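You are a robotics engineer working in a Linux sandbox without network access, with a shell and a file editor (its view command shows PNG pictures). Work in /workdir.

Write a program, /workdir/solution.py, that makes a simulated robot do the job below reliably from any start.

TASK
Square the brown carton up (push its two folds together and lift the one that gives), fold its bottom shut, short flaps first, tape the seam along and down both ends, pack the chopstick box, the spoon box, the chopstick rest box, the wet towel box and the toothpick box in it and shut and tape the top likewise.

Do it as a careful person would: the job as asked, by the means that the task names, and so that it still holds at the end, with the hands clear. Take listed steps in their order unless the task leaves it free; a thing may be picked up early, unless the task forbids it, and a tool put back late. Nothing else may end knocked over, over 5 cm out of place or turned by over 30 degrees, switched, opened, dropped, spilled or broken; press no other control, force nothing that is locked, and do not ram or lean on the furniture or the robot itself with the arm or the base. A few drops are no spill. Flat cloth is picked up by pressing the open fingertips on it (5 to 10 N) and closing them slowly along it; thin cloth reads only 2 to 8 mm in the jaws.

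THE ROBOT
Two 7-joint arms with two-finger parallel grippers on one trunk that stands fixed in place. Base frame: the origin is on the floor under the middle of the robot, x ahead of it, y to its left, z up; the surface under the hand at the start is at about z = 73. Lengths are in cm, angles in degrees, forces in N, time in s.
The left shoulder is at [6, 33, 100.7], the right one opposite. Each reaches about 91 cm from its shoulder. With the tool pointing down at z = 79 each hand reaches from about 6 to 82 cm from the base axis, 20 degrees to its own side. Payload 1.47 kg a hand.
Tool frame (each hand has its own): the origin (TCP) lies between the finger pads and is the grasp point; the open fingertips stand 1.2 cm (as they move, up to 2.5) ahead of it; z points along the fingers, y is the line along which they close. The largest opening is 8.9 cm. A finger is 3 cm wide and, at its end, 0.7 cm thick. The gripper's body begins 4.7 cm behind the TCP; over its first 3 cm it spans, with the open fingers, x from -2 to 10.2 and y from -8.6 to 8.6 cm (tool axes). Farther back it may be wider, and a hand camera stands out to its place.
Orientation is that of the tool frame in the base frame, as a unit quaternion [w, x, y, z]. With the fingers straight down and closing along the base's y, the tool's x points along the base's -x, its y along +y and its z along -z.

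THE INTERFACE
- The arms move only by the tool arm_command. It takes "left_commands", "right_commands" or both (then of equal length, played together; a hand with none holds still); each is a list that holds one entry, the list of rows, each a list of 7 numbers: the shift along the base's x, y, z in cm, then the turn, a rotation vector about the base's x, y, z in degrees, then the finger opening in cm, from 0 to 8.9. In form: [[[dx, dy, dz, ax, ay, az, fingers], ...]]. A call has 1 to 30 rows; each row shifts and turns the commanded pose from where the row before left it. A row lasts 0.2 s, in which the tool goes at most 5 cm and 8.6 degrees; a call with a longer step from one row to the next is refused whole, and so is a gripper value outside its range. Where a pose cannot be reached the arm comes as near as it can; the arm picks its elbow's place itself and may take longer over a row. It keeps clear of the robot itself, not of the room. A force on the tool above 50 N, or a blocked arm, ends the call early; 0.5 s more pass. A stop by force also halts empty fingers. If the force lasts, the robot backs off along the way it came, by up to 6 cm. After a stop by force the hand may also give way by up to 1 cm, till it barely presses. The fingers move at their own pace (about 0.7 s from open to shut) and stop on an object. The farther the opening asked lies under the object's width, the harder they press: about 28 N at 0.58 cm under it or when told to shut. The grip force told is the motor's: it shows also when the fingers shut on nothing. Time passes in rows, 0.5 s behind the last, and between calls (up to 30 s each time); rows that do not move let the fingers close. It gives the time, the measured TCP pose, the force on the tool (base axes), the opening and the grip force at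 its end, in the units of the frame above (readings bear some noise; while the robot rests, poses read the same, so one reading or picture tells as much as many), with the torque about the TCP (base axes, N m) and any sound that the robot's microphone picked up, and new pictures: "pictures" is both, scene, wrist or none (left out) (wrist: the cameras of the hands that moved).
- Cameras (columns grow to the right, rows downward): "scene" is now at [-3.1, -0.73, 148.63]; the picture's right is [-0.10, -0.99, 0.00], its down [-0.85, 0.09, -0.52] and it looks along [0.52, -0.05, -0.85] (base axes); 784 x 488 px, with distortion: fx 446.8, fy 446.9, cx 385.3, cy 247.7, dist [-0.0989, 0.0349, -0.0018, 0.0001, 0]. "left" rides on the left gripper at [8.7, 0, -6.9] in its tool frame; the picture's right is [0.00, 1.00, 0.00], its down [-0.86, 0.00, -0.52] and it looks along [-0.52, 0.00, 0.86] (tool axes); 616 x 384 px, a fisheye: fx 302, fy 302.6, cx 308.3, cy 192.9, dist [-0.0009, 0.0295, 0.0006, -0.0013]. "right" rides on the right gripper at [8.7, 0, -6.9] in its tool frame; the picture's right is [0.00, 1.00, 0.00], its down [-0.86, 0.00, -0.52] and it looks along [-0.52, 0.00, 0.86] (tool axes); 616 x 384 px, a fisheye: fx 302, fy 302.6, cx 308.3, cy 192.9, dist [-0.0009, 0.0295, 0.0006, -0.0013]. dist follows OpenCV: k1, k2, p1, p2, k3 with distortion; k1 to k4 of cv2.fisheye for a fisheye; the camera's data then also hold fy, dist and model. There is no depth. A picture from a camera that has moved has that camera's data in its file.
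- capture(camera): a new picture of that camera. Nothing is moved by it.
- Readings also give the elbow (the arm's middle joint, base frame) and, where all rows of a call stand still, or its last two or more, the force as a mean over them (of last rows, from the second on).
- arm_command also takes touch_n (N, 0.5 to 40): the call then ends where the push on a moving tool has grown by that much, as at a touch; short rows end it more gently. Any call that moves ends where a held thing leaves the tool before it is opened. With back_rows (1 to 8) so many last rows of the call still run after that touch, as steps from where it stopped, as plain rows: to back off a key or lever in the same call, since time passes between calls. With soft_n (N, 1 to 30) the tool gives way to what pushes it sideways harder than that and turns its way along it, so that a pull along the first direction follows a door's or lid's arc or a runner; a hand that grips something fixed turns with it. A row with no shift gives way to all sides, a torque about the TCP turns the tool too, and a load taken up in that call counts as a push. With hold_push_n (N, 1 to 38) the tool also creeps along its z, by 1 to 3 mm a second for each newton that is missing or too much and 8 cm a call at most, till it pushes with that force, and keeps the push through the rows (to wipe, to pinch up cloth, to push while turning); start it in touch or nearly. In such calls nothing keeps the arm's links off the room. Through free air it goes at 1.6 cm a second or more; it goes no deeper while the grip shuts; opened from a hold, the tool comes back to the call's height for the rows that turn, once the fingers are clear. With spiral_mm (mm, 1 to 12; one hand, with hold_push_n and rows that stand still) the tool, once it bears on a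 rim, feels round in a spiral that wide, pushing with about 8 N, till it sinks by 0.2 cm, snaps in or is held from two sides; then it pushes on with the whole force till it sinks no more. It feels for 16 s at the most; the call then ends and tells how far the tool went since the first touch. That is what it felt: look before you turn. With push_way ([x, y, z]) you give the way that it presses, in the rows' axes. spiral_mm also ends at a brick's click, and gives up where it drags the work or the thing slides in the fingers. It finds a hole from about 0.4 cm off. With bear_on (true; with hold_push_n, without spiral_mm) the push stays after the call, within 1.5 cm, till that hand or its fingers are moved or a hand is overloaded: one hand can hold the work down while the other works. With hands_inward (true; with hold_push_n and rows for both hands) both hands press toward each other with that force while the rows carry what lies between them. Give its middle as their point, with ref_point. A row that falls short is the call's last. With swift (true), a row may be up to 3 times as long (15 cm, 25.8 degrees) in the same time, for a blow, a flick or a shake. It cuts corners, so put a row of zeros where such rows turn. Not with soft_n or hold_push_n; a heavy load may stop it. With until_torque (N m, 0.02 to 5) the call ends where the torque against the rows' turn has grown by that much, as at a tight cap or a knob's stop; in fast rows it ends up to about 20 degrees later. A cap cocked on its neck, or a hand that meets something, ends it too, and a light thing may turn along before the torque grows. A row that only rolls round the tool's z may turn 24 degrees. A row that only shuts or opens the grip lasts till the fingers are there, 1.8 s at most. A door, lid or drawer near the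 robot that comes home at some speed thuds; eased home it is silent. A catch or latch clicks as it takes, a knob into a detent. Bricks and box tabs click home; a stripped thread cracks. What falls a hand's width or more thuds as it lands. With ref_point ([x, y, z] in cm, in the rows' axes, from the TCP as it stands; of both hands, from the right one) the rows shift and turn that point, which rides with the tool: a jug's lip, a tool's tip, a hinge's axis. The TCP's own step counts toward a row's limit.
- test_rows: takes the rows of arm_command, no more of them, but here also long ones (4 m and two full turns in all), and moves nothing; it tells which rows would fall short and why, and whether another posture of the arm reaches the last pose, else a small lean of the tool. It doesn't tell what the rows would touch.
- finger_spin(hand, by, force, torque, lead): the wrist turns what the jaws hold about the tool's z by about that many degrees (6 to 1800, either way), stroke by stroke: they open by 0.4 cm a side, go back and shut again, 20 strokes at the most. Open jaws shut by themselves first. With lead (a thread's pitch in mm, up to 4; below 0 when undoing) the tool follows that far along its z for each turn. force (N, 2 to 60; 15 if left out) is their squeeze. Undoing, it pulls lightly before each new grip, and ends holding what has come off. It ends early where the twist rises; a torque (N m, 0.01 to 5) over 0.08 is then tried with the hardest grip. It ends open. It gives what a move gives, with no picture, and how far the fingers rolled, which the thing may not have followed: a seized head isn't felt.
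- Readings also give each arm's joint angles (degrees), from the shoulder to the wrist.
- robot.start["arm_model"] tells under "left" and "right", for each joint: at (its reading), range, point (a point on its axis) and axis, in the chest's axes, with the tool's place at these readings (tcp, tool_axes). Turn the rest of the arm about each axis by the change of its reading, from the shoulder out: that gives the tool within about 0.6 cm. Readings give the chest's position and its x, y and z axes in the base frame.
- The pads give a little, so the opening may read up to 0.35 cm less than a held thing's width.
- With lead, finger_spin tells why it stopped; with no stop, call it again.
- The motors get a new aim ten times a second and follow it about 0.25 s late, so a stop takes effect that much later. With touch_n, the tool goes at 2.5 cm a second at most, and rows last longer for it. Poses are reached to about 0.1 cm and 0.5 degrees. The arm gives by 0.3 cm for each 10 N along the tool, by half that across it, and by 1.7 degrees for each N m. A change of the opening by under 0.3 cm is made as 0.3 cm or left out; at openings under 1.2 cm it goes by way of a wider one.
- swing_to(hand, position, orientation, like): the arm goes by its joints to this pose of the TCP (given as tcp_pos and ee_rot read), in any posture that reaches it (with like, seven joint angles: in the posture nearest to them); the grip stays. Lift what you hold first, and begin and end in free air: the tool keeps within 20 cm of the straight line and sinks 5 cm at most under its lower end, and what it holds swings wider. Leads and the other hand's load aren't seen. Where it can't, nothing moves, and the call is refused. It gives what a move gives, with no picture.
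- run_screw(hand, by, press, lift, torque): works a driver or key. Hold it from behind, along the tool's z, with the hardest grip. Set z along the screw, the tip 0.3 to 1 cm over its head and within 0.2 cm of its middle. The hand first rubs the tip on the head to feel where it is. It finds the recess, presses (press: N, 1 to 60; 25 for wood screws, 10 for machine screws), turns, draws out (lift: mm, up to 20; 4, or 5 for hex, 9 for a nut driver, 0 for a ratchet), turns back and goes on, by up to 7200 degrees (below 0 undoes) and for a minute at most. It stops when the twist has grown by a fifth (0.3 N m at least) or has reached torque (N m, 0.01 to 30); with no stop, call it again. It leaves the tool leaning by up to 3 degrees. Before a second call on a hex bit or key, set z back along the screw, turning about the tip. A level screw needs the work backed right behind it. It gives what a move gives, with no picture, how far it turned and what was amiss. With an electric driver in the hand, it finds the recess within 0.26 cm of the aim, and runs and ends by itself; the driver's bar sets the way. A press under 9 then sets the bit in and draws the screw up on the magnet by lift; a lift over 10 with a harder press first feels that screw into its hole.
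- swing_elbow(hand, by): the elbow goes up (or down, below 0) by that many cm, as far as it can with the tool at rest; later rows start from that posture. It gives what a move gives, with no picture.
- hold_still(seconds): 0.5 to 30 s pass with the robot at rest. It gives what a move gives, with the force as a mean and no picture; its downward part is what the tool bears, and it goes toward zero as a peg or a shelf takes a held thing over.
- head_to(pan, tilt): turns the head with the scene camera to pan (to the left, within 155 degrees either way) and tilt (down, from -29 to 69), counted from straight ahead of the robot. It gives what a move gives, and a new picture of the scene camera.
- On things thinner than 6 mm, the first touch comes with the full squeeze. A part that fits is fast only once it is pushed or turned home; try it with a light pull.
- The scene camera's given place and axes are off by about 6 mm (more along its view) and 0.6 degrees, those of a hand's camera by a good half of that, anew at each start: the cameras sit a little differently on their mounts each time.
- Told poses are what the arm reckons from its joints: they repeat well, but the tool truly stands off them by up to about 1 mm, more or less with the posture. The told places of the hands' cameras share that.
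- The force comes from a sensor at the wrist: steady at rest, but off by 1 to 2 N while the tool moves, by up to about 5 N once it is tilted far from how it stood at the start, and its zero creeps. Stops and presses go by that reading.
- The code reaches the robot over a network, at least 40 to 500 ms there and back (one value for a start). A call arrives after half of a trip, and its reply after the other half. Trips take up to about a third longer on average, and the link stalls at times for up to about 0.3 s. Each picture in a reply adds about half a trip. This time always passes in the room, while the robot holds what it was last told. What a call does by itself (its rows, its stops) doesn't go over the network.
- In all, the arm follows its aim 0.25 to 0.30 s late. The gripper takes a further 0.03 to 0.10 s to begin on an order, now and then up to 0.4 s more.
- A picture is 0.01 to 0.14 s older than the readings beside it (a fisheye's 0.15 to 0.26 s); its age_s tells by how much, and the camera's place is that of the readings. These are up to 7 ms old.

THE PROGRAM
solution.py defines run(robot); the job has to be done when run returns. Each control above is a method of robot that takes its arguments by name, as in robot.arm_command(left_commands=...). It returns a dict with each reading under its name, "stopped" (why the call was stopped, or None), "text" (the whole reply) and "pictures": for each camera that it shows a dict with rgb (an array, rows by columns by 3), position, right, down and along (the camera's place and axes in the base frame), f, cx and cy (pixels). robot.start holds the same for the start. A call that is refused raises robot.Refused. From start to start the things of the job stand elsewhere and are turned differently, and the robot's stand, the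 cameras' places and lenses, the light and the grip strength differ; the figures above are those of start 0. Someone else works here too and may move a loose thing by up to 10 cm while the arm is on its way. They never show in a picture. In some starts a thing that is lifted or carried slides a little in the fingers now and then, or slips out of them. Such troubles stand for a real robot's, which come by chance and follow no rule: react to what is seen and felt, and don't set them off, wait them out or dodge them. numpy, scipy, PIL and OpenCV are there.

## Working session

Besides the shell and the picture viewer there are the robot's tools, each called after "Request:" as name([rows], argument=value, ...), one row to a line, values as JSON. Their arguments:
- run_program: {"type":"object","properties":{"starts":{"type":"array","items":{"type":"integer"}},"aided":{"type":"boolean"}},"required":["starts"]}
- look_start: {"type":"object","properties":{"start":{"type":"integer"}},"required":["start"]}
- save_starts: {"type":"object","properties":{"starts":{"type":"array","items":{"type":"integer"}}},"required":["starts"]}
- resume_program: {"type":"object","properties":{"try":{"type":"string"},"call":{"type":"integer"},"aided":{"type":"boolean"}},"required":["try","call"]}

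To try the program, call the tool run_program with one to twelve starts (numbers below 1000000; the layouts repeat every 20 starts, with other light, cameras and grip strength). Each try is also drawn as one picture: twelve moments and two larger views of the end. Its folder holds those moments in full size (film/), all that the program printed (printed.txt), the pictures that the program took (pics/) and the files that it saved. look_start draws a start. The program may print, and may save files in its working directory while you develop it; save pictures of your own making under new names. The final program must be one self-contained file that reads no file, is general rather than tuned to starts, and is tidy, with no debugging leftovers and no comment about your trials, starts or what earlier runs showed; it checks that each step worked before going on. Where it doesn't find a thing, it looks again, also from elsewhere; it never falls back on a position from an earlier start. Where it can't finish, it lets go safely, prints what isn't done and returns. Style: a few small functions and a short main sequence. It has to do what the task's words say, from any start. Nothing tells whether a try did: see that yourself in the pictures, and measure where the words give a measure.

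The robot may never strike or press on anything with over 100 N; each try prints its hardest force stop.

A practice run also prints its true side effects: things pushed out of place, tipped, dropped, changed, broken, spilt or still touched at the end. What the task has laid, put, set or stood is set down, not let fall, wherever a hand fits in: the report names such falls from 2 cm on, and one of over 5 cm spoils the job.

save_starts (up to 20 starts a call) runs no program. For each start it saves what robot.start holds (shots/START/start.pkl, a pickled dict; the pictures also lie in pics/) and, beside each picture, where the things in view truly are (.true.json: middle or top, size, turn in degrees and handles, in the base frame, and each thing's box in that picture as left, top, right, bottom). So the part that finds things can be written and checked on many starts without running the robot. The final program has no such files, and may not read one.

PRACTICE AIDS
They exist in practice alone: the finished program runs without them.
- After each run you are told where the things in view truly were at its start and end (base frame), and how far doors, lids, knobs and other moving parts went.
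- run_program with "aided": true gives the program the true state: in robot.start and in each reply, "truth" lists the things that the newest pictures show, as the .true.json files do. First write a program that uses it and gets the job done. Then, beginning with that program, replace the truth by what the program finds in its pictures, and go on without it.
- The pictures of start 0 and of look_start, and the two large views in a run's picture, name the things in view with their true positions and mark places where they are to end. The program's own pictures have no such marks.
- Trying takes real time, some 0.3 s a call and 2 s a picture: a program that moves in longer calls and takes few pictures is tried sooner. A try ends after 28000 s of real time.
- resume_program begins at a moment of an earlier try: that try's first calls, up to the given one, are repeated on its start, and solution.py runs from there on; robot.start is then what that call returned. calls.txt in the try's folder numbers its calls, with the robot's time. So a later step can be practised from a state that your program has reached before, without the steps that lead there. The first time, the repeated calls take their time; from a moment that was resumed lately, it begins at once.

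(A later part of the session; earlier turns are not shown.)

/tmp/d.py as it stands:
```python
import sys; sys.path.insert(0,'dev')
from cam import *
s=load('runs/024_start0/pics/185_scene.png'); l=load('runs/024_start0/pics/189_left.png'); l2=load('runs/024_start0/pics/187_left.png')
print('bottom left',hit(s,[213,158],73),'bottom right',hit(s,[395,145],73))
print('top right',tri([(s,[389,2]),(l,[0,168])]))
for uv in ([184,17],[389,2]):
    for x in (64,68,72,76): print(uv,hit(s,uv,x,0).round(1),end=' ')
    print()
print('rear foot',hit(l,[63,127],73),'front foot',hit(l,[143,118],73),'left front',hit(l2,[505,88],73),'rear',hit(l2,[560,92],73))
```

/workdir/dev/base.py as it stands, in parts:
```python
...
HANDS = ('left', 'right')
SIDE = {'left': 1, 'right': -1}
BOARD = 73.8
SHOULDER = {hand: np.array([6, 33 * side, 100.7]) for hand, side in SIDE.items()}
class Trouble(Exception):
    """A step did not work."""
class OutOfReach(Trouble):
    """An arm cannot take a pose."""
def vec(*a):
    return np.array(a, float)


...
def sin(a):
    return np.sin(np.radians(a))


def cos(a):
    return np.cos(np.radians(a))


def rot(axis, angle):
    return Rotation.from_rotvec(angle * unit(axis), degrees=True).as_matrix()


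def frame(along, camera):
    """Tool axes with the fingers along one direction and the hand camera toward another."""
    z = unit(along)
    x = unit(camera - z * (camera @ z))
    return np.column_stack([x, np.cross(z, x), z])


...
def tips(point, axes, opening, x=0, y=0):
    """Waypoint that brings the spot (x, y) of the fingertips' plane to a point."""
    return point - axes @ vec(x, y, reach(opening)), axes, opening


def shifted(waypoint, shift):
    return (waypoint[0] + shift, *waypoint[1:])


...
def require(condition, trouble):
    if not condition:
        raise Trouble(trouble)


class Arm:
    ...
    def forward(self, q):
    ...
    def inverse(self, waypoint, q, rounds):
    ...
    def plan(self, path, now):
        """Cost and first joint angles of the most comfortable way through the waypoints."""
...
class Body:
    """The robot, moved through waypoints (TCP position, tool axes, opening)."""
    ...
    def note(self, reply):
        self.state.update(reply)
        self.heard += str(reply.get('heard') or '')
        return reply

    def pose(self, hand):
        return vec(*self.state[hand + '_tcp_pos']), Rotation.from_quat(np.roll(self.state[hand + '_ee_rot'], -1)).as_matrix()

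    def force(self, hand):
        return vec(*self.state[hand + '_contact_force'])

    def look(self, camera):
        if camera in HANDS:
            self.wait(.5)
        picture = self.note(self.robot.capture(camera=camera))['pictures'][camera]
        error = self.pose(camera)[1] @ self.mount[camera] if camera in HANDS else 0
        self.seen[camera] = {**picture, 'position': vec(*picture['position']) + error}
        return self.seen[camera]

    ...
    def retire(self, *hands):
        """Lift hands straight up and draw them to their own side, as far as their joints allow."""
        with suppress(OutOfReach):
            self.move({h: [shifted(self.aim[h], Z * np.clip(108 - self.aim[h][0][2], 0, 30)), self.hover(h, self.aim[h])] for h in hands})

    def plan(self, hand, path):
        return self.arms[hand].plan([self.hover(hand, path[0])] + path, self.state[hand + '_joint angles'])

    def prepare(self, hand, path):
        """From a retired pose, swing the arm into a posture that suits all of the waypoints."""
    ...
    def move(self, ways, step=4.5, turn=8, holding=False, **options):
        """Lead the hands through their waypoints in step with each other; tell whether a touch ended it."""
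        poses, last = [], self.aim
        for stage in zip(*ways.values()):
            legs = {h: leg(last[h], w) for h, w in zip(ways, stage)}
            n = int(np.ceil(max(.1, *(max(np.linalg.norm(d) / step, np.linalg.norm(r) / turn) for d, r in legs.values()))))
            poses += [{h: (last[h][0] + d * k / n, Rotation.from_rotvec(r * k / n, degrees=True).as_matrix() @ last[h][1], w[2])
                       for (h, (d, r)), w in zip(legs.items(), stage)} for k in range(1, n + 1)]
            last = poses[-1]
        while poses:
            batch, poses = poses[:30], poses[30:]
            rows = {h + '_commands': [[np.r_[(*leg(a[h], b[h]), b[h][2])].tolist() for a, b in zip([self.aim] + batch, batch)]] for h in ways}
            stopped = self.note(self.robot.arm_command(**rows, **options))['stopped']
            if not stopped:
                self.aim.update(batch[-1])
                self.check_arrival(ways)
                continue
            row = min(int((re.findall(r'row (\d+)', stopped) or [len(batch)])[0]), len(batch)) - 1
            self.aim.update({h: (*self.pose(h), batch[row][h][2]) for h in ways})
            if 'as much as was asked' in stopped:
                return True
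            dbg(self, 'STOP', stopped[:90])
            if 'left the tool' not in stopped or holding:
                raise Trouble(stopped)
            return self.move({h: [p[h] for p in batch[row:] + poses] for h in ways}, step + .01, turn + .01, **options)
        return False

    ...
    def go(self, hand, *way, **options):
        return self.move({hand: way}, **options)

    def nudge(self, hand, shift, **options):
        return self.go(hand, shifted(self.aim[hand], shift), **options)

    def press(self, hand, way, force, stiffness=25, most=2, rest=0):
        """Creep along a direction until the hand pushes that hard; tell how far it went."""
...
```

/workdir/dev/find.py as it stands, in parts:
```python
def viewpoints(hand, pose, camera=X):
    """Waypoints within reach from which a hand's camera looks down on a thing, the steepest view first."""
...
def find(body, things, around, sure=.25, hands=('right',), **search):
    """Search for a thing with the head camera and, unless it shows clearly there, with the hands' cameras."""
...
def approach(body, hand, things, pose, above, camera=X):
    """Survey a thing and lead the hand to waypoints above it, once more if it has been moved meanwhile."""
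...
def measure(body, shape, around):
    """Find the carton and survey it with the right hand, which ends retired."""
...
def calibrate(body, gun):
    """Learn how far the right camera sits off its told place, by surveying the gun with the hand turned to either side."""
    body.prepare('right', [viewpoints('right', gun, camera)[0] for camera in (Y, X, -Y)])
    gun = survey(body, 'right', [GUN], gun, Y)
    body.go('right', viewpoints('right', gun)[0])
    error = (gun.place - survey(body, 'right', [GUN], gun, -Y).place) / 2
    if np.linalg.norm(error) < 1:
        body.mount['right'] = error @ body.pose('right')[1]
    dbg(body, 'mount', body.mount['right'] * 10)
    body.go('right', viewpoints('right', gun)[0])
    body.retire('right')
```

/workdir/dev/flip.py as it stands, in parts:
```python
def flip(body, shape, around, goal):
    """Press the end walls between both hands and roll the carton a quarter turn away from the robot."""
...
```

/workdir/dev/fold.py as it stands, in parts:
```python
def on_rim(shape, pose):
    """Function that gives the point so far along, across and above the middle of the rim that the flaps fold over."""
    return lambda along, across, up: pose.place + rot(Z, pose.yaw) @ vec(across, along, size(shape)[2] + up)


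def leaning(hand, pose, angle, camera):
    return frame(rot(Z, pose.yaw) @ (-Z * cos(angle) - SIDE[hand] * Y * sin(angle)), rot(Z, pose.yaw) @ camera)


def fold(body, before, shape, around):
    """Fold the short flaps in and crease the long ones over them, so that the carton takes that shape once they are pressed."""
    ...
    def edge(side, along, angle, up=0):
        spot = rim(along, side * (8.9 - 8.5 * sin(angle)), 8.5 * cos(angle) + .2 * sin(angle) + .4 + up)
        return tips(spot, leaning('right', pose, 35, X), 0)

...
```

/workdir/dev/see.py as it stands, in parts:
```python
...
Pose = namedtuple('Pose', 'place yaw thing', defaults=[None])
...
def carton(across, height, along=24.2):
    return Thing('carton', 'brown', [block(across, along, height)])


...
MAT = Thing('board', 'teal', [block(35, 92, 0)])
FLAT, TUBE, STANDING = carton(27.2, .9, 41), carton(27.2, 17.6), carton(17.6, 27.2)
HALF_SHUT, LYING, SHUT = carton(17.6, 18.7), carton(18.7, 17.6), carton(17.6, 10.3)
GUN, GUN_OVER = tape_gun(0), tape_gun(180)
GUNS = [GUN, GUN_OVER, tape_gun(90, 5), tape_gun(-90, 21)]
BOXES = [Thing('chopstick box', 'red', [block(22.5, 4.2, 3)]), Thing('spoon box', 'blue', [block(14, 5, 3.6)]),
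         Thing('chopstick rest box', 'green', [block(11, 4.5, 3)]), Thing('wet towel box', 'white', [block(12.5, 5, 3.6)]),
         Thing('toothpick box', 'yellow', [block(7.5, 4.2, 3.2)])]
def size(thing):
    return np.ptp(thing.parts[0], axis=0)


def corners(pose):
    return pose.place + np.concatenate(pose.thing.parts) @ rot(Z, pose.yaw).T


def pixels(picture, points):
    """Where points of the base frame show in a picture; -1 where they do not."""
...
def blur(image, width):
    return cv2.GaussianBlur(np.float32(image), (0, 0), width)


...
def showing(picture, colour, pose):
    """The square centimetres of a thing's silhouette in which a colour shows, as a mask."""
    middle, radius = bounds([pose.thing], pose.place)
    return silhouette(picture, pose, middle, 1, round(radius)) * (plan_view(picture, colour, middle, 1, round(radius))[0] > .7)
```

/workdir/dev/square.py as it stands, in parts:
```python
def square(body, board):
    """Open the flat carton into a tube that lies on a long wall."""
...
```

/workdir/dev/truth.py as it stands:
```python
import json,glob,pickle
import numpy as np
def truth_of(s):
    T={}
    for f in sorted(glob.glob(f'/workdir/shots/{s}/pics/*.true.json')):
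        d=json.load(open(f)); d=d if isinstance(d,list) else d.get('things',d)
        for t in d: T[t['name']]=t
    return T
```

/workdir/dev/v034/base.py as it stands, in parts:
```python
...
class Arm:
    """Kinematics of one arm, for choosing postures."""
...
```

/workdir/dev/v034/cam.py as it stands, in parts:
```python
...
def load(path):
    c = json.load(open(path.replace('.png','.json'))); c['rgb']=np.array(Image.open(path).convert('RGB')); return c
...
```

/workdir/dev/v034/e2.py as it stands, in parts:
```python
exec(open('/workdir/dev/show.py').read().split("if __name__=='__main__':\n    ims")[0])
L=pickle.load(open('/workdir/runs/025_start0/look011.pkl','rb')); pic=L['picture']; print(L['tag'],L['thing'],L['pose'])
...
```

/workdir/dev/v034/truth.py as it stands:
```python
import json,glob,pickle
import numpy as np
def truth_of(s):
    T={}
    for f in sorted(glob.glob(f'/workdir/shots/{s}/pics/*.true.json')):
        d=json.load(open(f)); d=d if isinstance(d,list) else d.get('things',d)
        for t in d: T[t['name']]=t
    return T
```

```bash
cd /workdir/dev && cat > gun.py <<'E'


def find_gun(body, board):
    return find(body, GUNS, board, span=(26, 54), turns=range(-45, 315, 8))


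def gun_grip(gun, opening, up=0, ahead=0):
    heading = rot(Z, gun.yaw)[:, 0]
    return gun.place + heading * ahead + Z * (3 + up), frame(-Z, heading), opening


def tipping(gun, home):
    """Way that tips the gun up on its nose: held level, its weight would turn it in the jaws."""
    end = vec(np.clip(gun.place[0], 42 - 12 * cos(gun.yaw), 56 - 11 * cos(gun.yaw)), home.place[1], BOARD)
    grips = {a: gun_grip(gun, 0, 18.4 * sin(a) + 3.1 * (cos(a) - 1)) for a in range(4, 69, 4)}
    return [(place + (end - gun.place) * (a / 68) ** 2, axes @ rot(Y, -a), 0) for a, (place, axes, _) in grips.items()]


def turning(gun, pose):
    """Way that swings the tipped-up gun round to its working side, right of the carton."""
    yaws = [gun.yaw, *[yaw for yaw in (0, 40, 80, 120, 150, 280, 240, 210) if min(gun.yaw, 180) < yaw < max(gun.yaw, 180)]]
    return [(vec(np.interp(yaw, [60, 150], [44, 48]), pose.place[1] - np.interp(yaw, [120, 150], [32, 29]), np.interp(yaw, [40, 150], [99, 109])),
             rot(Z, yaw) @ frame(-Z, X) @ rot(Y, -np.interp(yaw, [80, 150], [68, 85])), 0) for yaw in yaws]


def topple(body, gun):
    """Push a gun that has fallen and stands on its edge over onto its back."""
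    way = rot(Z, gun.yaw)[:, 1] * (1 if gun.thing is GUNS[2] else -1)
    reel = gun.place + rot(Z, gun.yaw) @ gun.thing.parts[1].mean(0) * [1, 1, 0]
    path = [tips(reel + way * push + Z * up, frame(-Z, X), 0) for push, up in ((-6, 22), (-6, 9.3), (3, 9.3))]
    body.prepare('right', path)
    body.go('right', path[0])
    body.go('right', *path[1:], step=.5, touch_n=12)
    body.retire('right')


def take_gun(body, board, home, pose):
    """Slide the jaws up the handle as far as the reel and tip the gun up; return how it lay."""
    gun = find_gun(body, board)
    heading = rot(Z, gun.yaw)[:, 0]
    body.prepare('right', [viewpoints('right', gun, heading)[0], gun_grip(gun, 6), tipping(gun, home)[-1], *turning(gun, pose)])
    gun = approach(body, 'right', GUNS, gun, lambda gun: [gun_grip(gun, 6, up, -1.5) for up in (14, 11)], heading)
    if not any(gun.thing is flat for flat in GUNS[:2]):
        body.retire('right')
        topple(body, gun)
        raise Trouble('the tape gun stood on its edge')
    require(not body.go('right', gun_grip(gun, 6, .6, -1.5), step=.6, touch_n=5), 'something is in the way of the handle')
    body.grip('right', 2.8)
    body.go('right', *[gun_grip(gun, 2.8, .6, a) for a in (1.6, 1.6, .8)], gun_grip(gun, 2.8, 0, .8), step=.6)
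    if not 1.7 < body.grip('right', 0) < 2.7:
        body.grip('right', 6)
        raise Trouble('the handle is not in the jaws')
    dbg(body, 'grip', body.state['right_finger_force'])
    body.go('right', *tipping(gun, home), step=1.5, holding=True)
    dbg(body, 'gun')
    return gun


def put_gun(body, home):
    way = [shifted(waypoint, Z * .7) for waypoint in tipping(home, home)[::-1]]
    body.go('right', shifted(way[0], Z * 4), holding=True)
    body.go('right', *way, gun_grip(home, 0, 1), step=1.5, holding=True)
    body.go('right', gun_grip(home, 0, -1), step=.3, touch_n=6)
    dbg(body, 'gun down', body.aim['right'][0][2] - gun_grip(home, 0)[0][2])
    body.grip('right', 6)
    body.retire('right')
E
cat > tape.py <<'E'


def pin(body, shape, pose):
    """Press both long flaps shut with the left hand."""
    def fork(up):
        return tips(on_rim(shape, pose)(7, 0, up + .6), leaning('left', pose, 25, Y), 8)

    body.prepare('left', [fork(14), fork(0)])
    body.go('left', fork(14), fork(7))
    body.go('left', fork(.5), step=1)
    gone = body.press('left', -Z, 22)
    dbg(body, 'angles')
    require(gone > .5, 'the long flaps do not lie flat')


def tape(body, shape, pose, face, bias):
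    """Roll one strip up the right end, along the seam and down the left end, the left hand holding the carton.

    face is -1 where the gun is held by its other face; bias shifts the strip across the seam."""
    rim, along = on_rim(shape, pose), rot(Z, pose.yaw)[:, 1]

    def roller(place, up, tilt=0):
        tilt = tilt if face > 0 else np.interp(tilt, [-25, 15, 60], [-33, -15, 48])
        down, behind = -Z * cos(tilt) - along * sin(tilt), Z * sin(tilt) - along * cos(tilt)
        return rim(place, bias, up) - down * 18.25 + behind * 3.35 * face, frame(np.cross(behind, down), down), 0

    def roll(*way):
        blocked = body.go('right', *way, holding=True, step=.8, turn=4, touch_n=14)
        dbg(body, 'roll', body.pose('right')[0] + body.pose('right')[1] @ vec(18.25, 3.35 * face, 0) - rim(0, 0, 0), body.heard)
        require(not blocked and 'rip' in body.heard, 'the tape does not take')
        body.heard = ''

    def finger(place, out, up, lean=0):
        return tips(rim(place, out, up), rot(Z, pose.yaw) @ frame(X * sin(lean) - Z * cos(lean), X), 0)

    over, back = [finger(42, 5, 25, 30), finger(22, 8, 29, 40), finger(0, 4, 24, 20), finger(-3, 0, 3)], []
    try:
        body.go('right', roller(-20, 4), roller(-17, -2, -25), roller(-16, -6, -25), roller(-14.8, -6, -25), step=2, holding=True)
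        dbg(body, 'gun')
        rest, body.heard = body.force('right'), ''
        wall = -14.8 + body.press('right', along, 6.5, 7, 4, rest)
        roll(roller(wall, 0, -25))
        body.go('right', roller(-13.1, 1.3, -15), roller(-12.2, 2.1, 5), roller(-11.2, 2, 15), step=1, turn=4, holding=True)
        level = 2
        for place, tilt in ((-7, 15), (-2, 15), (4, 30), (10, 50)):
            level -= body.press('right', -Z, 7.5, 25 - tilt / 4, 2, rest)
            if place == 4:
                body.go('left', shifted(body.aim['left'], Z * 3), shifted(body.aim['left'], Z * 12 + along * 12), over[0])
            roll(roller(place, level, tilt))
        back = over[::-1]
        body.go('left', *over[1:], finger(-3, 0, 1.2))
        body.press('left', -Z, 18, most=2.5)
        level -= body.press('right', -Z, 7, 12, 1.2, rest)
        corner = [roller(place, level + up, 60) for place, up in ((13.6, .3), (14.5, -.9), (14.4, -2))]
        body.go('right', roller(12.4, level, 55), *corner, step=.7, turn=4, holding=True)
        wall = 14.4 - body.press('right', -along, 6, 10, 3.2, rest)
        dbg(body, 'corner', body.heard)
        roll(roller(wall, -6, 60))
        dbg(body, 'gun')
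    finally:
        body.nudge('right', along * np.sign((body.aim['right'][0] - pose.place) @ along) * 2 + Z, step=1)
        body.go('left', *back)
        body.retire('left')
        body.go('right', shifted(body.aim['right'], Z * 10), roller(-5, 6, 10), roller(-20, 4))


def taped(body, shape, pose):
    """Look at the carton from either end: does tape show all along the seam and down both end walls?"""
    rim, views, ratios = on_rim(shape, pose), {}, []
    for hand, side in SIDE.items():
        axes = rot(Z, pose.yaw) @ rot(X, -30 * side) @ frame(X * sin(23) - Z * cos(23), X)
        views[hand] = [(rim(27 * side, 0, 21) - axes @ vec(8.7, 0, -6.9), axes, 8.9)]
        body.prepare(hand, views[hand])
    body.move(views)
    for hand, side in SIDE.items():
        lane = [(place, .3) for place in range(1, 12, 2)] + [(12.1, -1), (12.1, -3)]
        spots = np.array([[rim(place * side, across, up) for across in (-5.5, -1, 1, 5.5)] for place, up in lane])
        picture = body.look(hand)
        red, _, blue = cv2.split(cv2.remap(blur(picture['rgb'], 2) + 1, pixels(picture, spots), None, cv2.INTER_LINEAR))
        ratios.append((blue / red)[:, 1:3].mean(1) / (blue / red)[:, ::3].mean(1))
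        dbg(body, 'inspect', pose, ratios[-1])
    body.retire(*HANDS)
    return np.max(ratios) < .85


def seal(body, shape, around, board, home, passes):
    """Pin the long flaps down and tape them; passes notes which strips were heard to be laid from end to end."""
    pose = measure(body, shape, around)
    pin(body, shape, pose)
    pose = measure(body, shape, pose)
    gun = take_gun(body, board, home, pose)
    face = 1 if gun.thing is GUN else -1
    passes.append(False)
    try:
        body.go('right', *turning(gun, pose), holding=True)
        tape(body, shape, pose, face, (.2, -.4, -1.1)[len(passes) % 3])
        passes[-1] = True
    finally:
        with suppress(Trouble):
            require(body.state['right_width'] > 1, 'the tape gun has slipped out')
            body.go('right', *turning(home, pose)[::-1], holding=True)
            put_gun(body, home._replace(place=home.place + Y * 2.6 * (1 - face)))
        body.retire(*HANDS)
    require(taped(body, shape, measure(body, shape, pose)) or sum(passes) > 1, 'the strip has a gap')
E
cat > pack.py <<'E'


def find_box(body, box, board):
    return find(body, [box], board, .45, HANDS, span=(24, 58), turns=range(-90, 90, 6))


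def stow(body, box, slot, pose, spot):
    """Set a box down lengthwise in the open carton, then push it to a long wall if its slot says so."""
    hand, (along, side, floor), (length, width, height) = 'left' if spot.place[1] > pose.place[1] else 'right', slot, size(box)
    hold, aside = .7 if length > 20 else height - 1.8, min(0, 5 - abs(along))

    def grip(spot, up, opening=0):
        outward = (spot.place - SHOULDER[hand]) * [1, 1, 0]
        lean = np.interp(np.linalg.norm(outward), [68, 84], [0, 38])
        axes = rot(np.cross(outward, Z), lean) @ frame(-Z, rot(Z, spot.yaw)[:, 0])
        return tips(spot.place + Z * (hold + up), axes, width, x=aside)[:2] + (opening,)

    def inside(across, up, opening=0, shift=0, pitch=0):
        axes = rot(Z, pose.yaw) @ frame(-Z, Y if along <= 0 else -Y) @ rot(Y, pitch)
        return tips(pose.place + rot(Z, pose.yaw) @ vec(across, along + shift, up + hold), axes, width, x=aside)[:2] + (opening,)

    def pusher(across, up):
        axes = rot(Z, pose.yaw) @ frame(X * across - Z * 15, Y if along <= 0 else -Y)
        return tips(pose.place + rot(Z, pose.yaw) @ vec(across, along, floor + up), axes, 0, x=aside)

    def way(spot):
        return [viewpoints(hand, spot)[0], grip(spot, 0), grip(spot, 22), entry[0], inside(side, floor)]

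    steps = [(26, 1.2, 25), (20, 1.2, 25), (12, -.6, 25)] if length > 20 else [(22, -along / 2, 0), (9, -along / 2, 0)]
    entry = [inside(side, up, 0, shift, pitch) for up, shift, pitch in (*steps, (8, 0, 0))]
    spot = min(spot, spot._replace(yaw=spot.yaw + 180), key=lambda spot: body.plan(hand, way(spot))[0])
    body.prepare(hand, way(spot))
    spot = approach(body, hand, [box], spot, lambda spot: [grip(spot, up, width + 2.4) for up in (14, 6)])
    require(not body.go(hand, grip(spot, 0, width + 2.4), step=.6, touch_n=4), f'something is in the way of the {box.name}')
    try:
        require(height - .6 < body.grip(hand, 0) < width + .6, f'the {box.name} is not in the jaws')
        dbg(body, 'grip')
        body.go(hand, grip(spot, 4), step=1, holding=True)
        body.go(hand, grip(spot, 23), entry[0], step=3, holding=True)
        dbg(body, 'box', box.name, hand)
        body.go(hand, *entry[1:], inside(side, -.5), step=.5, turn=3, touch_n=4, holding=True)
        level = body.aim[hand][0][2] - inside(side, 0)[0][2]
        dbg(body, 'set down', level - floor)
        if level + height > 9.8:
            body.go(hand, *[w for w in entry[::-1] if w[0][2] > body.aim[hand][0][2]], grip(spot, 23), grip(spot, 3), step=3, holding=True)
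            body.go(hand, grip(spot, -1), step=.5, touch_n=4)
            raise Trouble(f'the {box.name} does not go in')
    finally:
        body.grip(hand, width + .7)
    body.nudge(hand, Z * 3.4, step=1)
    if abs(side) == 1 and level < floor + 1.5:
        behind, wall = side * (-.6 - width / 2), side * (7.7 - width)
        body.go(hand, *[pusher(behind, height + 1.5)] * 3, pusher(behind, 1.4), pusher(wall, 1.4), pusher(0, 4), step=.7)
        dbg(body, 'pushed')
    body.go(hand, inside(0, 23, body.aim[hand][2], -along / 2))
    dbg(body, 'box', box.name, hand)
    body.retire(hand)


def pack(body, box, slot, around, board, areas):
    """Bring a box into the carton, unless it has slipped in; areas notes how much of its colour showed there each time."""
    pose = measure(body, HALF_SHUT, around)
    areas.append(showing(body.seen['right'], box.colour, pose._replace(thing=carton(16, 5, 23))).sum())
    dbg(body, 'area', box.name, areas)
    if areas[-1] < areas[0] + 10:
        stow(body, box, slot, pose, find_box(body, box, board))
E
cat > m.py <<'E'


# Each box's place in the carton: along it, across it (1 and -1 are pushed to a wall) and above the board.
SLOTS = [(0, 1, .8), (4.2, -1, .8), (-5.2, 0, .8), (-4.6, 0, 3.8), (6.5, .4, .8)]


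def attempt(body, step, *args):
    """Run a step, each of which begins by looking, until it has worked."""
    for remaining in range(6)[::-1]:
        try:
            return step(body, *args)
        except Trouble as trouble:
            print(f'TROUBLE {step.__name__}: {trouble}')
            dbg(body, 'angles')
            body.retire(*HANDS)
            if not remaining:
                raise


def steps(body):
    """Look the table over and list the steps of the job."""
    body.retire(*HANDS)
    board = attempt(body, lambda body: find(body, [MAT], Pose(vec(50, 0, BOARD), 0), span=(25, 25)))
    home = attempt(body, find_gun, board)
    with suppress(Trouble):
        home = calibrate(body, home)
    body.retire('right')
    place = np.clip(vec(53, 0, BOARD), board.place - [7, 6, 0], board.place + [5, 5, 0])
    spot = Pose(place, max(0, 1.2 * place[1]))
    return [('squaring the carton', square, board),
            ('standing it bottom up', flip, TUBE, Pose(board.place + Y * 4, 0), spot),
            ('folding the bottom', fold, STANDING, HALF_SHUT, spot),
            ('taping the bottom', seal, HALF_SHUT, spot, board, home, []),
            ('laying it on its side', flip, HALF_SHUT, spot, spot),
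            ('standing it upright', flip, LYING, spot, spot),
            *[(f'packing the {box.name}', pack, box, slot, spot, board, []) for box, slot in zip(BOXES, SLOTS)],
            ('folding the top', fold, HALF_SHUT, SHUT, spot),
            ('taping the top', seal, SHUT, spot, board, home, [])]


def run(robot):
    body, todo = Body(robot), [('the whole job',)]
    try:
        todo = steps(body)
        while todo:
            attempt(body, *todo[0][1:])
            todo.pop(0)
        dbg(body, 'angles')
        print('DONE')
    except (Trouble, robot.Refused) as trouble:
        print(f'Stopped: {trouble}. Not done:', ', '.join(step[0] for step in todo))
E
python3 - <<'E'
s=open('/workdir/dev/fold.py').read()
if 'def pin' in s: s=s[:s.index('\n\ndef pin')]
open('/workdir/dev/fold.py','w').write(s)
s=open('/workdir/dev/find.py').read()
s=s.replace('''    """Learn how far the right camera sits off its told place, by surveying the gun with the hand turned to either side."""''','''    """Learn how far the right camera sits off its told place by surveying the gun from two sides; return the gun's pose."""''')
s=s.rstrip('\n')
s=s[:s.rindex('\n')]+"\n    return gun._replace(place=gun.place - error)\n"
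open('/workdir/dev/find.py','w').write(s)
E
cat > dbg.py <<'E'


import pickle
np.set_printoptions(precision=1, suppress=True, linewidth=200)
LOG, SEEN = [], {}
def truths(b): return {t['name']: t for t in b.state.get('truth') or []}
def label(th): return [k for k, v in {**{f'GUNS[{i}]': x for i, x in enumerate(GUNS)}, **{f'BOXES[{i}]': x for i, x in enumerate(BOXES)}, **globals()}.items() if v is th][0]
def true_pose(b, th):
    T = truths(b); n = {'board': 'teal prep board', 'carton': 'brown carton', 'tape gun': 'red tape gun'}.get(th.name, th.name)
    if n not in T: return None
    t = T[n]; c = vec(*t['centre'][:2], BOARD); y = t['yaw']
    if th.name == 'tape gun': return Pose(c + rot(Z, y) @ vec(-4.1, -1.7 * cos(t['tilt']), 0), y, th)
    if th.name not in ('board', 'carton'): return Pose(c, y, th)
    y = y % 180 - 90; R = rot(Z, y)
    if th is MAT or th is TUBE: return Pose(c, y, th)
    if th is FLAT: return Pose(c + R @ vec(0, -8.8, 0), y, th)
    if th is LYING: return Pose(c + R @ vec(-4.15, 0, 0), y, th)
    return Pose(c + R @ vec(8.7 if t['centre'][2] > 84 else -8.7, 0, 0), y, th)
def AID(b, pose, tol=2):
    t = true_pose(b, pose.thing)
    if t is None or (pose.thing.name == 'tape gun' and pose.thing is not GUN): return pose
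    d = (t.yaw - pose.yaw + 90) % 180 - 90
    if np.linalg.norm(t.place - pose.place) > tol or abs(d) > 5 * tol: print('   AIDED'); return Pose(t.place, pose.yaw + d, pose.thing)
    return pose
def dbg(b, tag, *a):
    l = b.state; head = '%5.0f %s' % (l['t'], tag)
    for n, t in truths(b).items():
        if n.endswith(('box', 'gun', 'carton')):
            if n in SEEN and np.linalg.norm(np.subtract(SEEN[n], t['centre'])) > 1.5 and n != 'brown carton' and t['centre'][2] < 81: print('      moved', n, SEEN[n], t['centre'], t['yaw'], t['tilt'])
            SEEN[n] = t['centre']
    if a and isinstance(a[0], Pose):
        p, q = a; th = p.thing; t = true_pose(b, th); cam = list(l['pictures'])[0]
        print(head, label(th), p.place[:2], round(p.yaw, 1), 'q', ' '.join('%.2f' % x for x in np.ravel(q)), 'err', None if t is None else np.r_[(p.place - t.place)[:2], (p.yaw - t.yaw + 90) % 180 - 90])
        LOG.append(dict(tag=tag, t=l['t'], thing=label(th), pose=tuple(p)[:2], true=t and tuple(t)[:2], picture=b.seen[cam], truth=truths(b), q=q))
        pickle.dump(LOG[-1], open('look%03d.pkl' % len(LOG), 'wb')); LOG[-1] = None
    elif tag == 'angles':
        if 'truth' not in b.robot.start: return
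        b.note(b.robot.capture(camera='scene')); T = truths(b); g = lambda n: T.get('brown carton ' + n, {}).get('now', '-'); c = T.get('brown carton', {})
        print(head, 'W', g('left wall'), g('right wall'), g('back wall'), 'B', *[g(k + ' bottom flap') for k in ('left', 'right', 'front', 'back')], 'T', *[g(k + ' top flap') for k in ('left', 'right', 'front', 'back')], *[c.get(k) for k in ('centre', 'yaw', 'tilt')])
    elif tag == 'gun':
        if 'truth' not in b.robot.start: return
        b.note(b.robot.capture(camera='right')); t = truths(b).get('red tape gun'); p, R = b.pose('right')
        print(head, t and (vec(*t['centre']) - p) @ R, t and t['tilt'], 'T', l['right_torque'], 'F', l['right_contact_force'])
    elif tag == 'box':
        if 'truth' not in b.robot.start: return
        b.note(b.robot.capture(camera=a[1])); t = truths(b).get(a[0]); c = truths(b).get('brown carton inside', {})
        print(head, a[0], t and (t['centre'], t['yaw'], t['tilt']), 'tcp', b.pose(a[1])[0], 'carton', c.get('centre', c.get('top')), c.get('yaw'))
    elif tag == 'press': print(head, a[0], a[1], np.round(a[2:], 1))
    elif tag in ('swing', 'STOP', 'SHORT', 'REFUSED', 'bare', 'area'):
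        print(head, *a)
    else:
        print(head, *[round(x, 2) if isinstance(x, float) else x for x in a], *[f"{h[0]}{b.pose(h)[0].round(1)}F{np.round(l[h + '_contact_force']).astype(int)}w{l[h + '_width']:.1f}" for h in HANDS if b.pose(h)[0][2] < 116])
def quiet(f):
    def g(robot):
        try: f(robot)
        except BaseException:
            import traceback; print(traceback.format_exc()[-900:])
        print(' ' * 2500)
    return g
E
cat > mk.sh <<'E'
cd /workdir/dev; cat base.py see.py dbg.py find.py square.py flip.py fold.py gun.py tape.py pack.py m.py $1 > ${OUT:-../solution.py}; echo "run = quiet(run)" >> ${OUT:-../solution.py}
E
OUT=/tmp/sol.py sh mk.sh; python3 -c "exec(open('/tmp/sol.py').read()); print('ok')"; tail -5 find.py
```

```text
ok
    if np.linalg.norm(error) < 1:
        body.mount['right'] = error @ body.pose('right')[1]
    dbg(body, 'mount', body.mount['right'] * 10)
    body.go('right', viewpoints('right', gun)[0])
    return gun._replace(place=gun.place - error)
```

```bash
cd /workdir/dev && python3 - <<'E'
s=open('gun.py').read()
s=s.replace('''def gun_grip(''','''def face(gun):
    """1 for a gun that lies on its back, -1 for one that lies turned over and 0 for one on its edge."""
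    return (gun.thing is GUN) - (gun.thing is GUN_OVER)


def gun_grip(''',1)
s=s.replace("    if not any(gun.thing is flat for flat in GUNS[:2]):\n","    if not face(gun):\n")
s=s.replace('''    """Slide the jaws up the handle as far as the reel and tip the gun up; return how it lay."""''','''    """Slide the jaws up the handle as far as the reel, tip the gun up and swing it round; return how it lay."""''')
s=s.replace('''    dbg(body, 'gun')
    return gun
''','''    dbg(body, 'gun')
    body.go('right', *turning(gun, pose), holding=True)
    return gun
''')
s=s[:s.index('def put_gun')]+'''def put_gun(body, gun, home, pose):
    """Swing the gun back and lay it down with its reel where it was at first."""
    home = home._replace(place=home.place + Y * 2.6 * (1 - face(gun)))
    way = [shifted(waypoint, Z * .7) for waypoint in tipping(home, home)[::-1]]
    body.go('right', *turning(home, pose)[::-1], shifted(way[0], Z * 4), holding=True)
    body.go('right', *way, gun_grip(home, 0, 1), step=1.5, holding=True)
    body.go('right', gun_grip(home, 0, -1), step=.3, touch_n=6)
    dbg(body, 'gun down', body.aim['right'][0][2] - gun_grip(home, 0)[0][2])
    body.grip('right', 6)
    body.retire('right')


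def tidy_gun(body, board, home, pose):
    """Put the gun back in its place if it has fallen."""
    gun = find_gun(body, board)
    if not face(gun) or abs(gun.yaw - home.yaw) > 20 or np.linalg.norm(corners(gun).mean(0) - corners(home).mean(0)) > 4.5:
        put_gun(body, take_gun(body, board, home, pose), home, pose)
'''
open('gun.py','w').write(s)
s=open('tape.py').read()
s=s[:s.index("    gun = take_gun(body, board, home, pose)")]+'''    gun = take_gun(body, board, home, pose)
    passes.append(False)
    try:
        tape(body, shape, pose, face(gun), (.2, -.4, -1.1)[len(passes) % 3])
        passes[-1] = True
    finally:
        if body.state['right_width'] > 1:
            with suppress(Trouble):
                put_gun(body, gun, home, pose)
    body.retire('right')
    require(taped(body, shape, measure(body, shape, pose)) or sum(passes) > 1, 'the strip has a gap')
'''
s=s.replace("def tape(body, shape, pose, face, bias)","def tape(body, shape, pose, side, bias)").replace("face is -1 where","side is -1 where").replace("if face > 0","if side > 0").replace("3.35 * face","3.35 * side")
open('tape.py','w').write(s)
s=open('m.py').read()
s=s.replace("""            ('laying it on its side'""","""            ('putting the tape gun aside', tidy_gun, board, home, spot),
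            ('laying it on its side'""").replace("""            ('taping the top', seal, SHUT, spot, board, home, [])]""","""            ('taping the top', seal, SHUT, spot, board, home, []),
            ('putting the tape gun back', tidy_gun, board, home, spot)]""")
open('m.py','w').write(s)
E
cat > dry.py <<'E'
import sys,pickle,os,time; sys.path.insert(0,'/workdir/dev')
from truth import truth_of
os.system('OUT=/tmp/sol_%d.py sh /workdir/dev/mk.sh'%os.getpid())
exec(open('/tmp/sol_%d.py'%os.getpid()).read())
VERB=os.environ.get('V')
class Fake:
    class Refused(Exception): pass
    def __init__(s,n):
        s.start=pickle.load(open(f'/workdir/shots/{n}/start.pkl','rb')); s.arms={h:Arm(s.start,h) for h in HANDS}
        s.q={h:np.array([s.start[h+'_joint angles']],float) for h in HANDS}; s.cmd={h:[x[0] for x in s.arms[h].forward(s.q[h])[:2]] for h in HANDS}; s.w={h:8.9 for h in HANDS}
    def reply(s):
        r={'stopped':None,'heard':'rip','t':0}
        for h in HANDS:
            p,R=s.cmd[h]; r[h+'_tcp_pos']=p; r[h+'_ee_rot']=np.roll(Rotation.from_matrix(R).as_quat(),1); r[h+'_joint angles']=s.q[h][0]; r[h+'_width']=max(s.w[h],2.2); r[h+'_contact_force']=vec(0,15*SIDE[h],0)
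        return r
    def arm_command(s,**k):
        for h in HANDS:
            worst=None
            for row in k.get(h+'_commands',[[]])[0]:
                p,R=s.cmd[h]; s.cmd[h]=[p+row[:3],Rotation.from_rotvec(row[3:6],degrees=True).as_matrix()@R]; s.w[h]=row[6]
                q0=s.q[h]; q,ok=s.arms[h].inverse(s.cmd[h],q0,4)
                if not ok[0]: q,ok=s.arms[h].inverse(s.cmd[h],q,12)
                s.q[h]=q; t,T,P,_=s.arms[h].forward(q); e=np.linalg.norm(t[0]-s.cmd[h][0]); d=np.abs(q-q0).max(); a=s.arms[h]
                margin=np.minimum(q[0]-a.range[:,0],a.range[:,1]-q[0]).min()
                bad=(not ok[0])*100+e+(d>22)*d+(margin<4)*1+(P[0,3,2]<95)*1
                if VERB and VERB in STEP[0]: print('     ',h[0],s.cmd[h][0],q[0].round(),round(d))
                if bad>.9 and (worst is None or bad>worst[0]): worst=(bad,s.cmd[h][0],q[0].round(),round(e,1),round(d),round(margin),P[0,3,2].round())
            if worst:
                f=sys._getframe(); names=[]
                while f and f.f_code.co_name!='attempt': names.append(f'{f.f_code.co_name}:{f.f_lineno}'); f=f.f_back
                print('  !',STEP[0],h,[n for n in names[1:] if not n.startswith(('move','go:'))][:2],*worst[1:])
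        return s.reply()
    def swing_to(s,hand,like,**k):
        s.q[hand]=np.array([like]); s.cmd[hand]=[x[0] for x in s.arms[hand].forward(s.q[hand])[:2]]; return s.reply()
    def hold_still(s,seconds): return s.reply()
STEP=['start']; WORLD={}
def dbg(b,tag,*a):
    if tag=='swing' and a[1]>30: print('  cost',STEP[0],*a)
def AID(b,p,t=0): return p
def require(c,t):
    if not c and 'reach' in t: raise OutOfReach(t)
def match(pic,things,around,**k):
    th=things[0]
    if th.name=='carton': return around._replace(thing=th),.9
    return WORLD[th.name],.9
def fit(pic,pose): return pose,.9
def moved(*a): return False
def showing(*a): return np.zeros(1)
def look(self,c):
    self.seen[c]=self.robot.start['pictures'][c]; return self.seen[c]
Body.look=look
def press(self,hand,way,force,stiffness=25,most=2,rest=0): self.nudge(hand,way*most/4); return most/4
Body.press=press
_att=attempt
def attempt(body,step,*args):
    STEP[0]=step.__name__+' '+(label(args[0]) if args and isinstance(args[0],Thing) else '')
    if os.environ.get('ONLY') and step.__name__ not in os.environ['ONLY'].split(',')+['<lambda>','find_gun']: return
    try: return step(body,*args)
    except Trouble as t: print('  TROUBLE',STEP[0],t); body.retire(*HANDS)
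def setup(n):
    r=Fake(n); b=Body(r); b.state['truth']=[dict(t,name=k) for k,t in truth_of(n).items()]
    WORLD['board']=true_pose(b,MAT); WORLD['tape gun']=true_pose(b,GUN) or Pose(WORLD['board'].place+vec(-4.3,-31.2,0),0,GUN)
    for x in BOXES: WORLD[x.name]=true_pose(b,x)
    return r
if __name__=='__main__':
  for n in map(int,sys.argv[1:]):
    t=time.time(); print('layout',n); r=setup(n); run(r); print('   %.0f s'%(time.time()-t))
E
export OMP_NUM_THREADS=1; timeout 550 python3 dry.py 0 1 6 | grep -v '^ *$' | cut -c1-200
```

```text
layout 0
  ! pack BOXES[0] right ['approach:499', 'stow:898'] [ 47.3 -44.5  90.9] [  53.  -10.  -67.  131.  -11.   53. -173.] 0.0 35 2 130.0
  ! pack BOXES[0] right ['stow:904', 'pack:931'] [ 47.3 -44.5  86.3] [  81.   -8.  -96.  134.  -11.   45. -173.] 0.0 22 2 130.0
  ! pack BOXES[2] left ['stow:904', 'pack:931'] [49.1 -2.4 99.3] [ 173.  -87.  -57.   86.  -89.  123. -173.] 0.3 3 2 105.0
  ! pack BOXES[2] left ['stow:906', 'pack:931'] [49.1 -2.4 98.8] [ 173.  -88.  -57.   87.  -90.  123. -173.] 0.1 1 2 105.0
  ! pack BOXES[2] left ['stow:906', 'pack:931'] [49.1 -4.6 85.5] [ 167.  -91.  -75.   95.  -90.  105. -173.] 0.1 1 2 101.0
  ! pack BOXES[2] left ['grip:155', 'stow:914'] [49.1 -5.  76.8] [ 165.  -90.  -89.   97.  -90.   91. -173.] 0.1 0 2 101.0
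  ! pack BOXES[2] left ['nudge:224', 'stow:915'] [49.1 -5.  80.2] [ 166.  -91.  -84.   97.  -90.   96. -173.] 0.1 1 2 101.0
  ! pack BOXES[2] left ['stow:920', 'pack:931'] [ 49.1  -2.4 100.3] [ 173.  -86.  -57.   85.  -88.  124. -173.] 0.7 4 2 106.0
  ! pack BOXES[2] left ['retire:166', 'stow:922'] [ 49.1  -2.4 108. ] [ 173.  -74.  -57.   72.  -82.  125. -173.] 3.9 7 2 112.0
DONE
   9 s
layout 1
  ! flip TUBE left ['retire:166', 'flip:628'] [ 40.1  21.4 115.5] [ 61. -17. -68. 113.  46. 106. -65.] 0.0 27 68 129.0
  ! flip TUBE right ['retire:166', 'flip:628'] [ 40.1 -21.4 115.5] [  86.   15. -111.  110.   62.  129.  -80.] 0.0 24 49 130.0
  ! fold STANDING left ['crease:664', 'fold:681'] [ 62.5   0.  106.7] [ 29.  56.   7.  16.  -6. 108.  31.] 0.5 27 19 113.0
  ! fold STANDING left ['retire:166', 'fold:683'] [ 30.  27. 119.] [ 26.  88.  -5.  -1. -80. 176. -60.] 21.8 17 2 96.0
  ! pack BOXES[2] left ['stow:904', 'pack:931'] [59.5  3.7 99.5] [ -10.   80.  117.   70.  -90.  118. -173.] 0.0 24 2 108.0
  ! pack BOXES[2] left ['stow:906', 'pack:931'] [58.9 -2.4 98.8] [  -1.   78.  113.   62.  -90.  115. -173.] 0.2 1 2 109.0
  ! pack BOXES[2] left ['stow:906', 'pack:931'] [58.9 -5.  85.3] [  -5.   86.  100.   72.  -90.  100. -173.] 0.2 1 2 104.0
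  ! pack BOXES[2] left ['grip:155', 'stow:914'] [58.9 -5.  76.8] [  -6.   89.   91.   74.  -90.   90. -173.] 0.1 0 2 101.0
  ! pack BOXES[2] left ['nudge:224', 'stow:915'] [58.9 -5.  80.2] [  -6.   88.   94.   74.  -90.   94. -173.] 0.1 1 2 102.0
  ! pack BOXES[2] left ['stow:920', 'pack:931'] [ 58.9  -2.4 100.3] [   0.   77.  113.   60.  -90.  116. -173.] 0.2 5 2 109.0
  ! pack BOXES[2] left ['retire:166', 'stow:922'] [ 58.9  -2.4 108. ] [   9.   67.  113.   42.  -90.  121. -173.] 0.5 10 2 114.0
  ! pack BOXES[3] left ['retire:166', 'stow:922'] [ 56.    0.6 109.1] [ 37.  27.  -6.  60.   3.  93. 122.] 0.0 24 53 124.0
  ! pack BOXES[4] left ['survey:475', 'approach:498'] [ 65.7  35.1 103.3] [-62.  14.  65. 106. -18.  46.  10.] 0.0 22 75 129.0
  ! pack BOXES[4] left ['retire:166', 'stow:922'] [ 46.1  13.  112.9] [-74.  16. 113.  95. -15.  91. -51.] 0.0 29 62 129.0
DONE
   9 s
layout 6
  ! flip HALF_SHUT right ['retire:166', 'flip:628'] [ 39.8 -19.2 114.8] [ 77. -17. -79. 110.  45. 107. -66.] 0.0 23 71 129.0
  ! flip LYING right ['retire:166', 'flip:628'] [ 39.8 -19.2 114.8] [ 77. -17. -79. 110.  45. 107. -66.] 0.0 23 71 129.0
  ! pack BOXES[2] left ['approach:499', 'stow:898'] [45.7 51.3 92.3] [  52.  -11.  -76.  127.   -8.   57. -173.] 0.0 23 2 130.0
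  ! pack BOXES[2] left ['stow:899', 'pack:931'] [46.4 51.3 81.5] [  85.  -29. -108.  131.  -40.   46. -172.] 0.0 2 3 126.0
  ! pack BOXES[2] left ['stow:903', 'pack:931'] [46.4 51.3 79.3] [  91.  -29. -115.  132.  -41.   43. -171.] 0.0 3 4 125.0
  ! pack BOXES[2] left ['stow:904', 'pack:931'] [53.3  3.1 99.3] [ 167.  -88.  -56.   86.  -90.  124. -173.] 0.1 4 2 105.0
  ! pack BOXES[2] left ['stow:906', 'pack:931'] [53.3  3.1 98.8] [ 166.  -88.  -57.   86.  -90.  123. -173.] 0.1 1 2 105.0
  ! pack BOXES[2] left ['stow:906', 'pack:931'] [53.5  1.  85.5] [ 160.  -91.  -75.   95.  -90.  105. -173.] 0.1 1 2 101.0
  ! pack BOXES[2] left ['grip:155', 'stow:914'] [53.6  0.5 76.8] [ 158.  -90.  -89.   97.  -90.   91. -173.] 0.1 0 2 101.0
  ! pack BOXES[2] left ['nudge:224', 'stow:915'] [53.6  0.5 80.2] [ 159.  -91.  -84.   96.  -90.   96. -173.] 0.1 1 2 101.0
  ! pack BOXES[2] left ['stow:920', 'pack:931'] [ 53.3   3.1 100.3] [ 168.  -87.  -55.   84.  -90.  125. -173.] 0.1 5 2 105.0
  ! pack BOXES[2] left ['retire:166', 'stow:922'] [ 53.3   3.1 108. ] [ 173.  -77.  -51.   71.  -89.  130. -173.] 0.5 7 2 110.0
DONE
   9 s<string>:844: RuntimeWarning: invalid value encountered in divide
```

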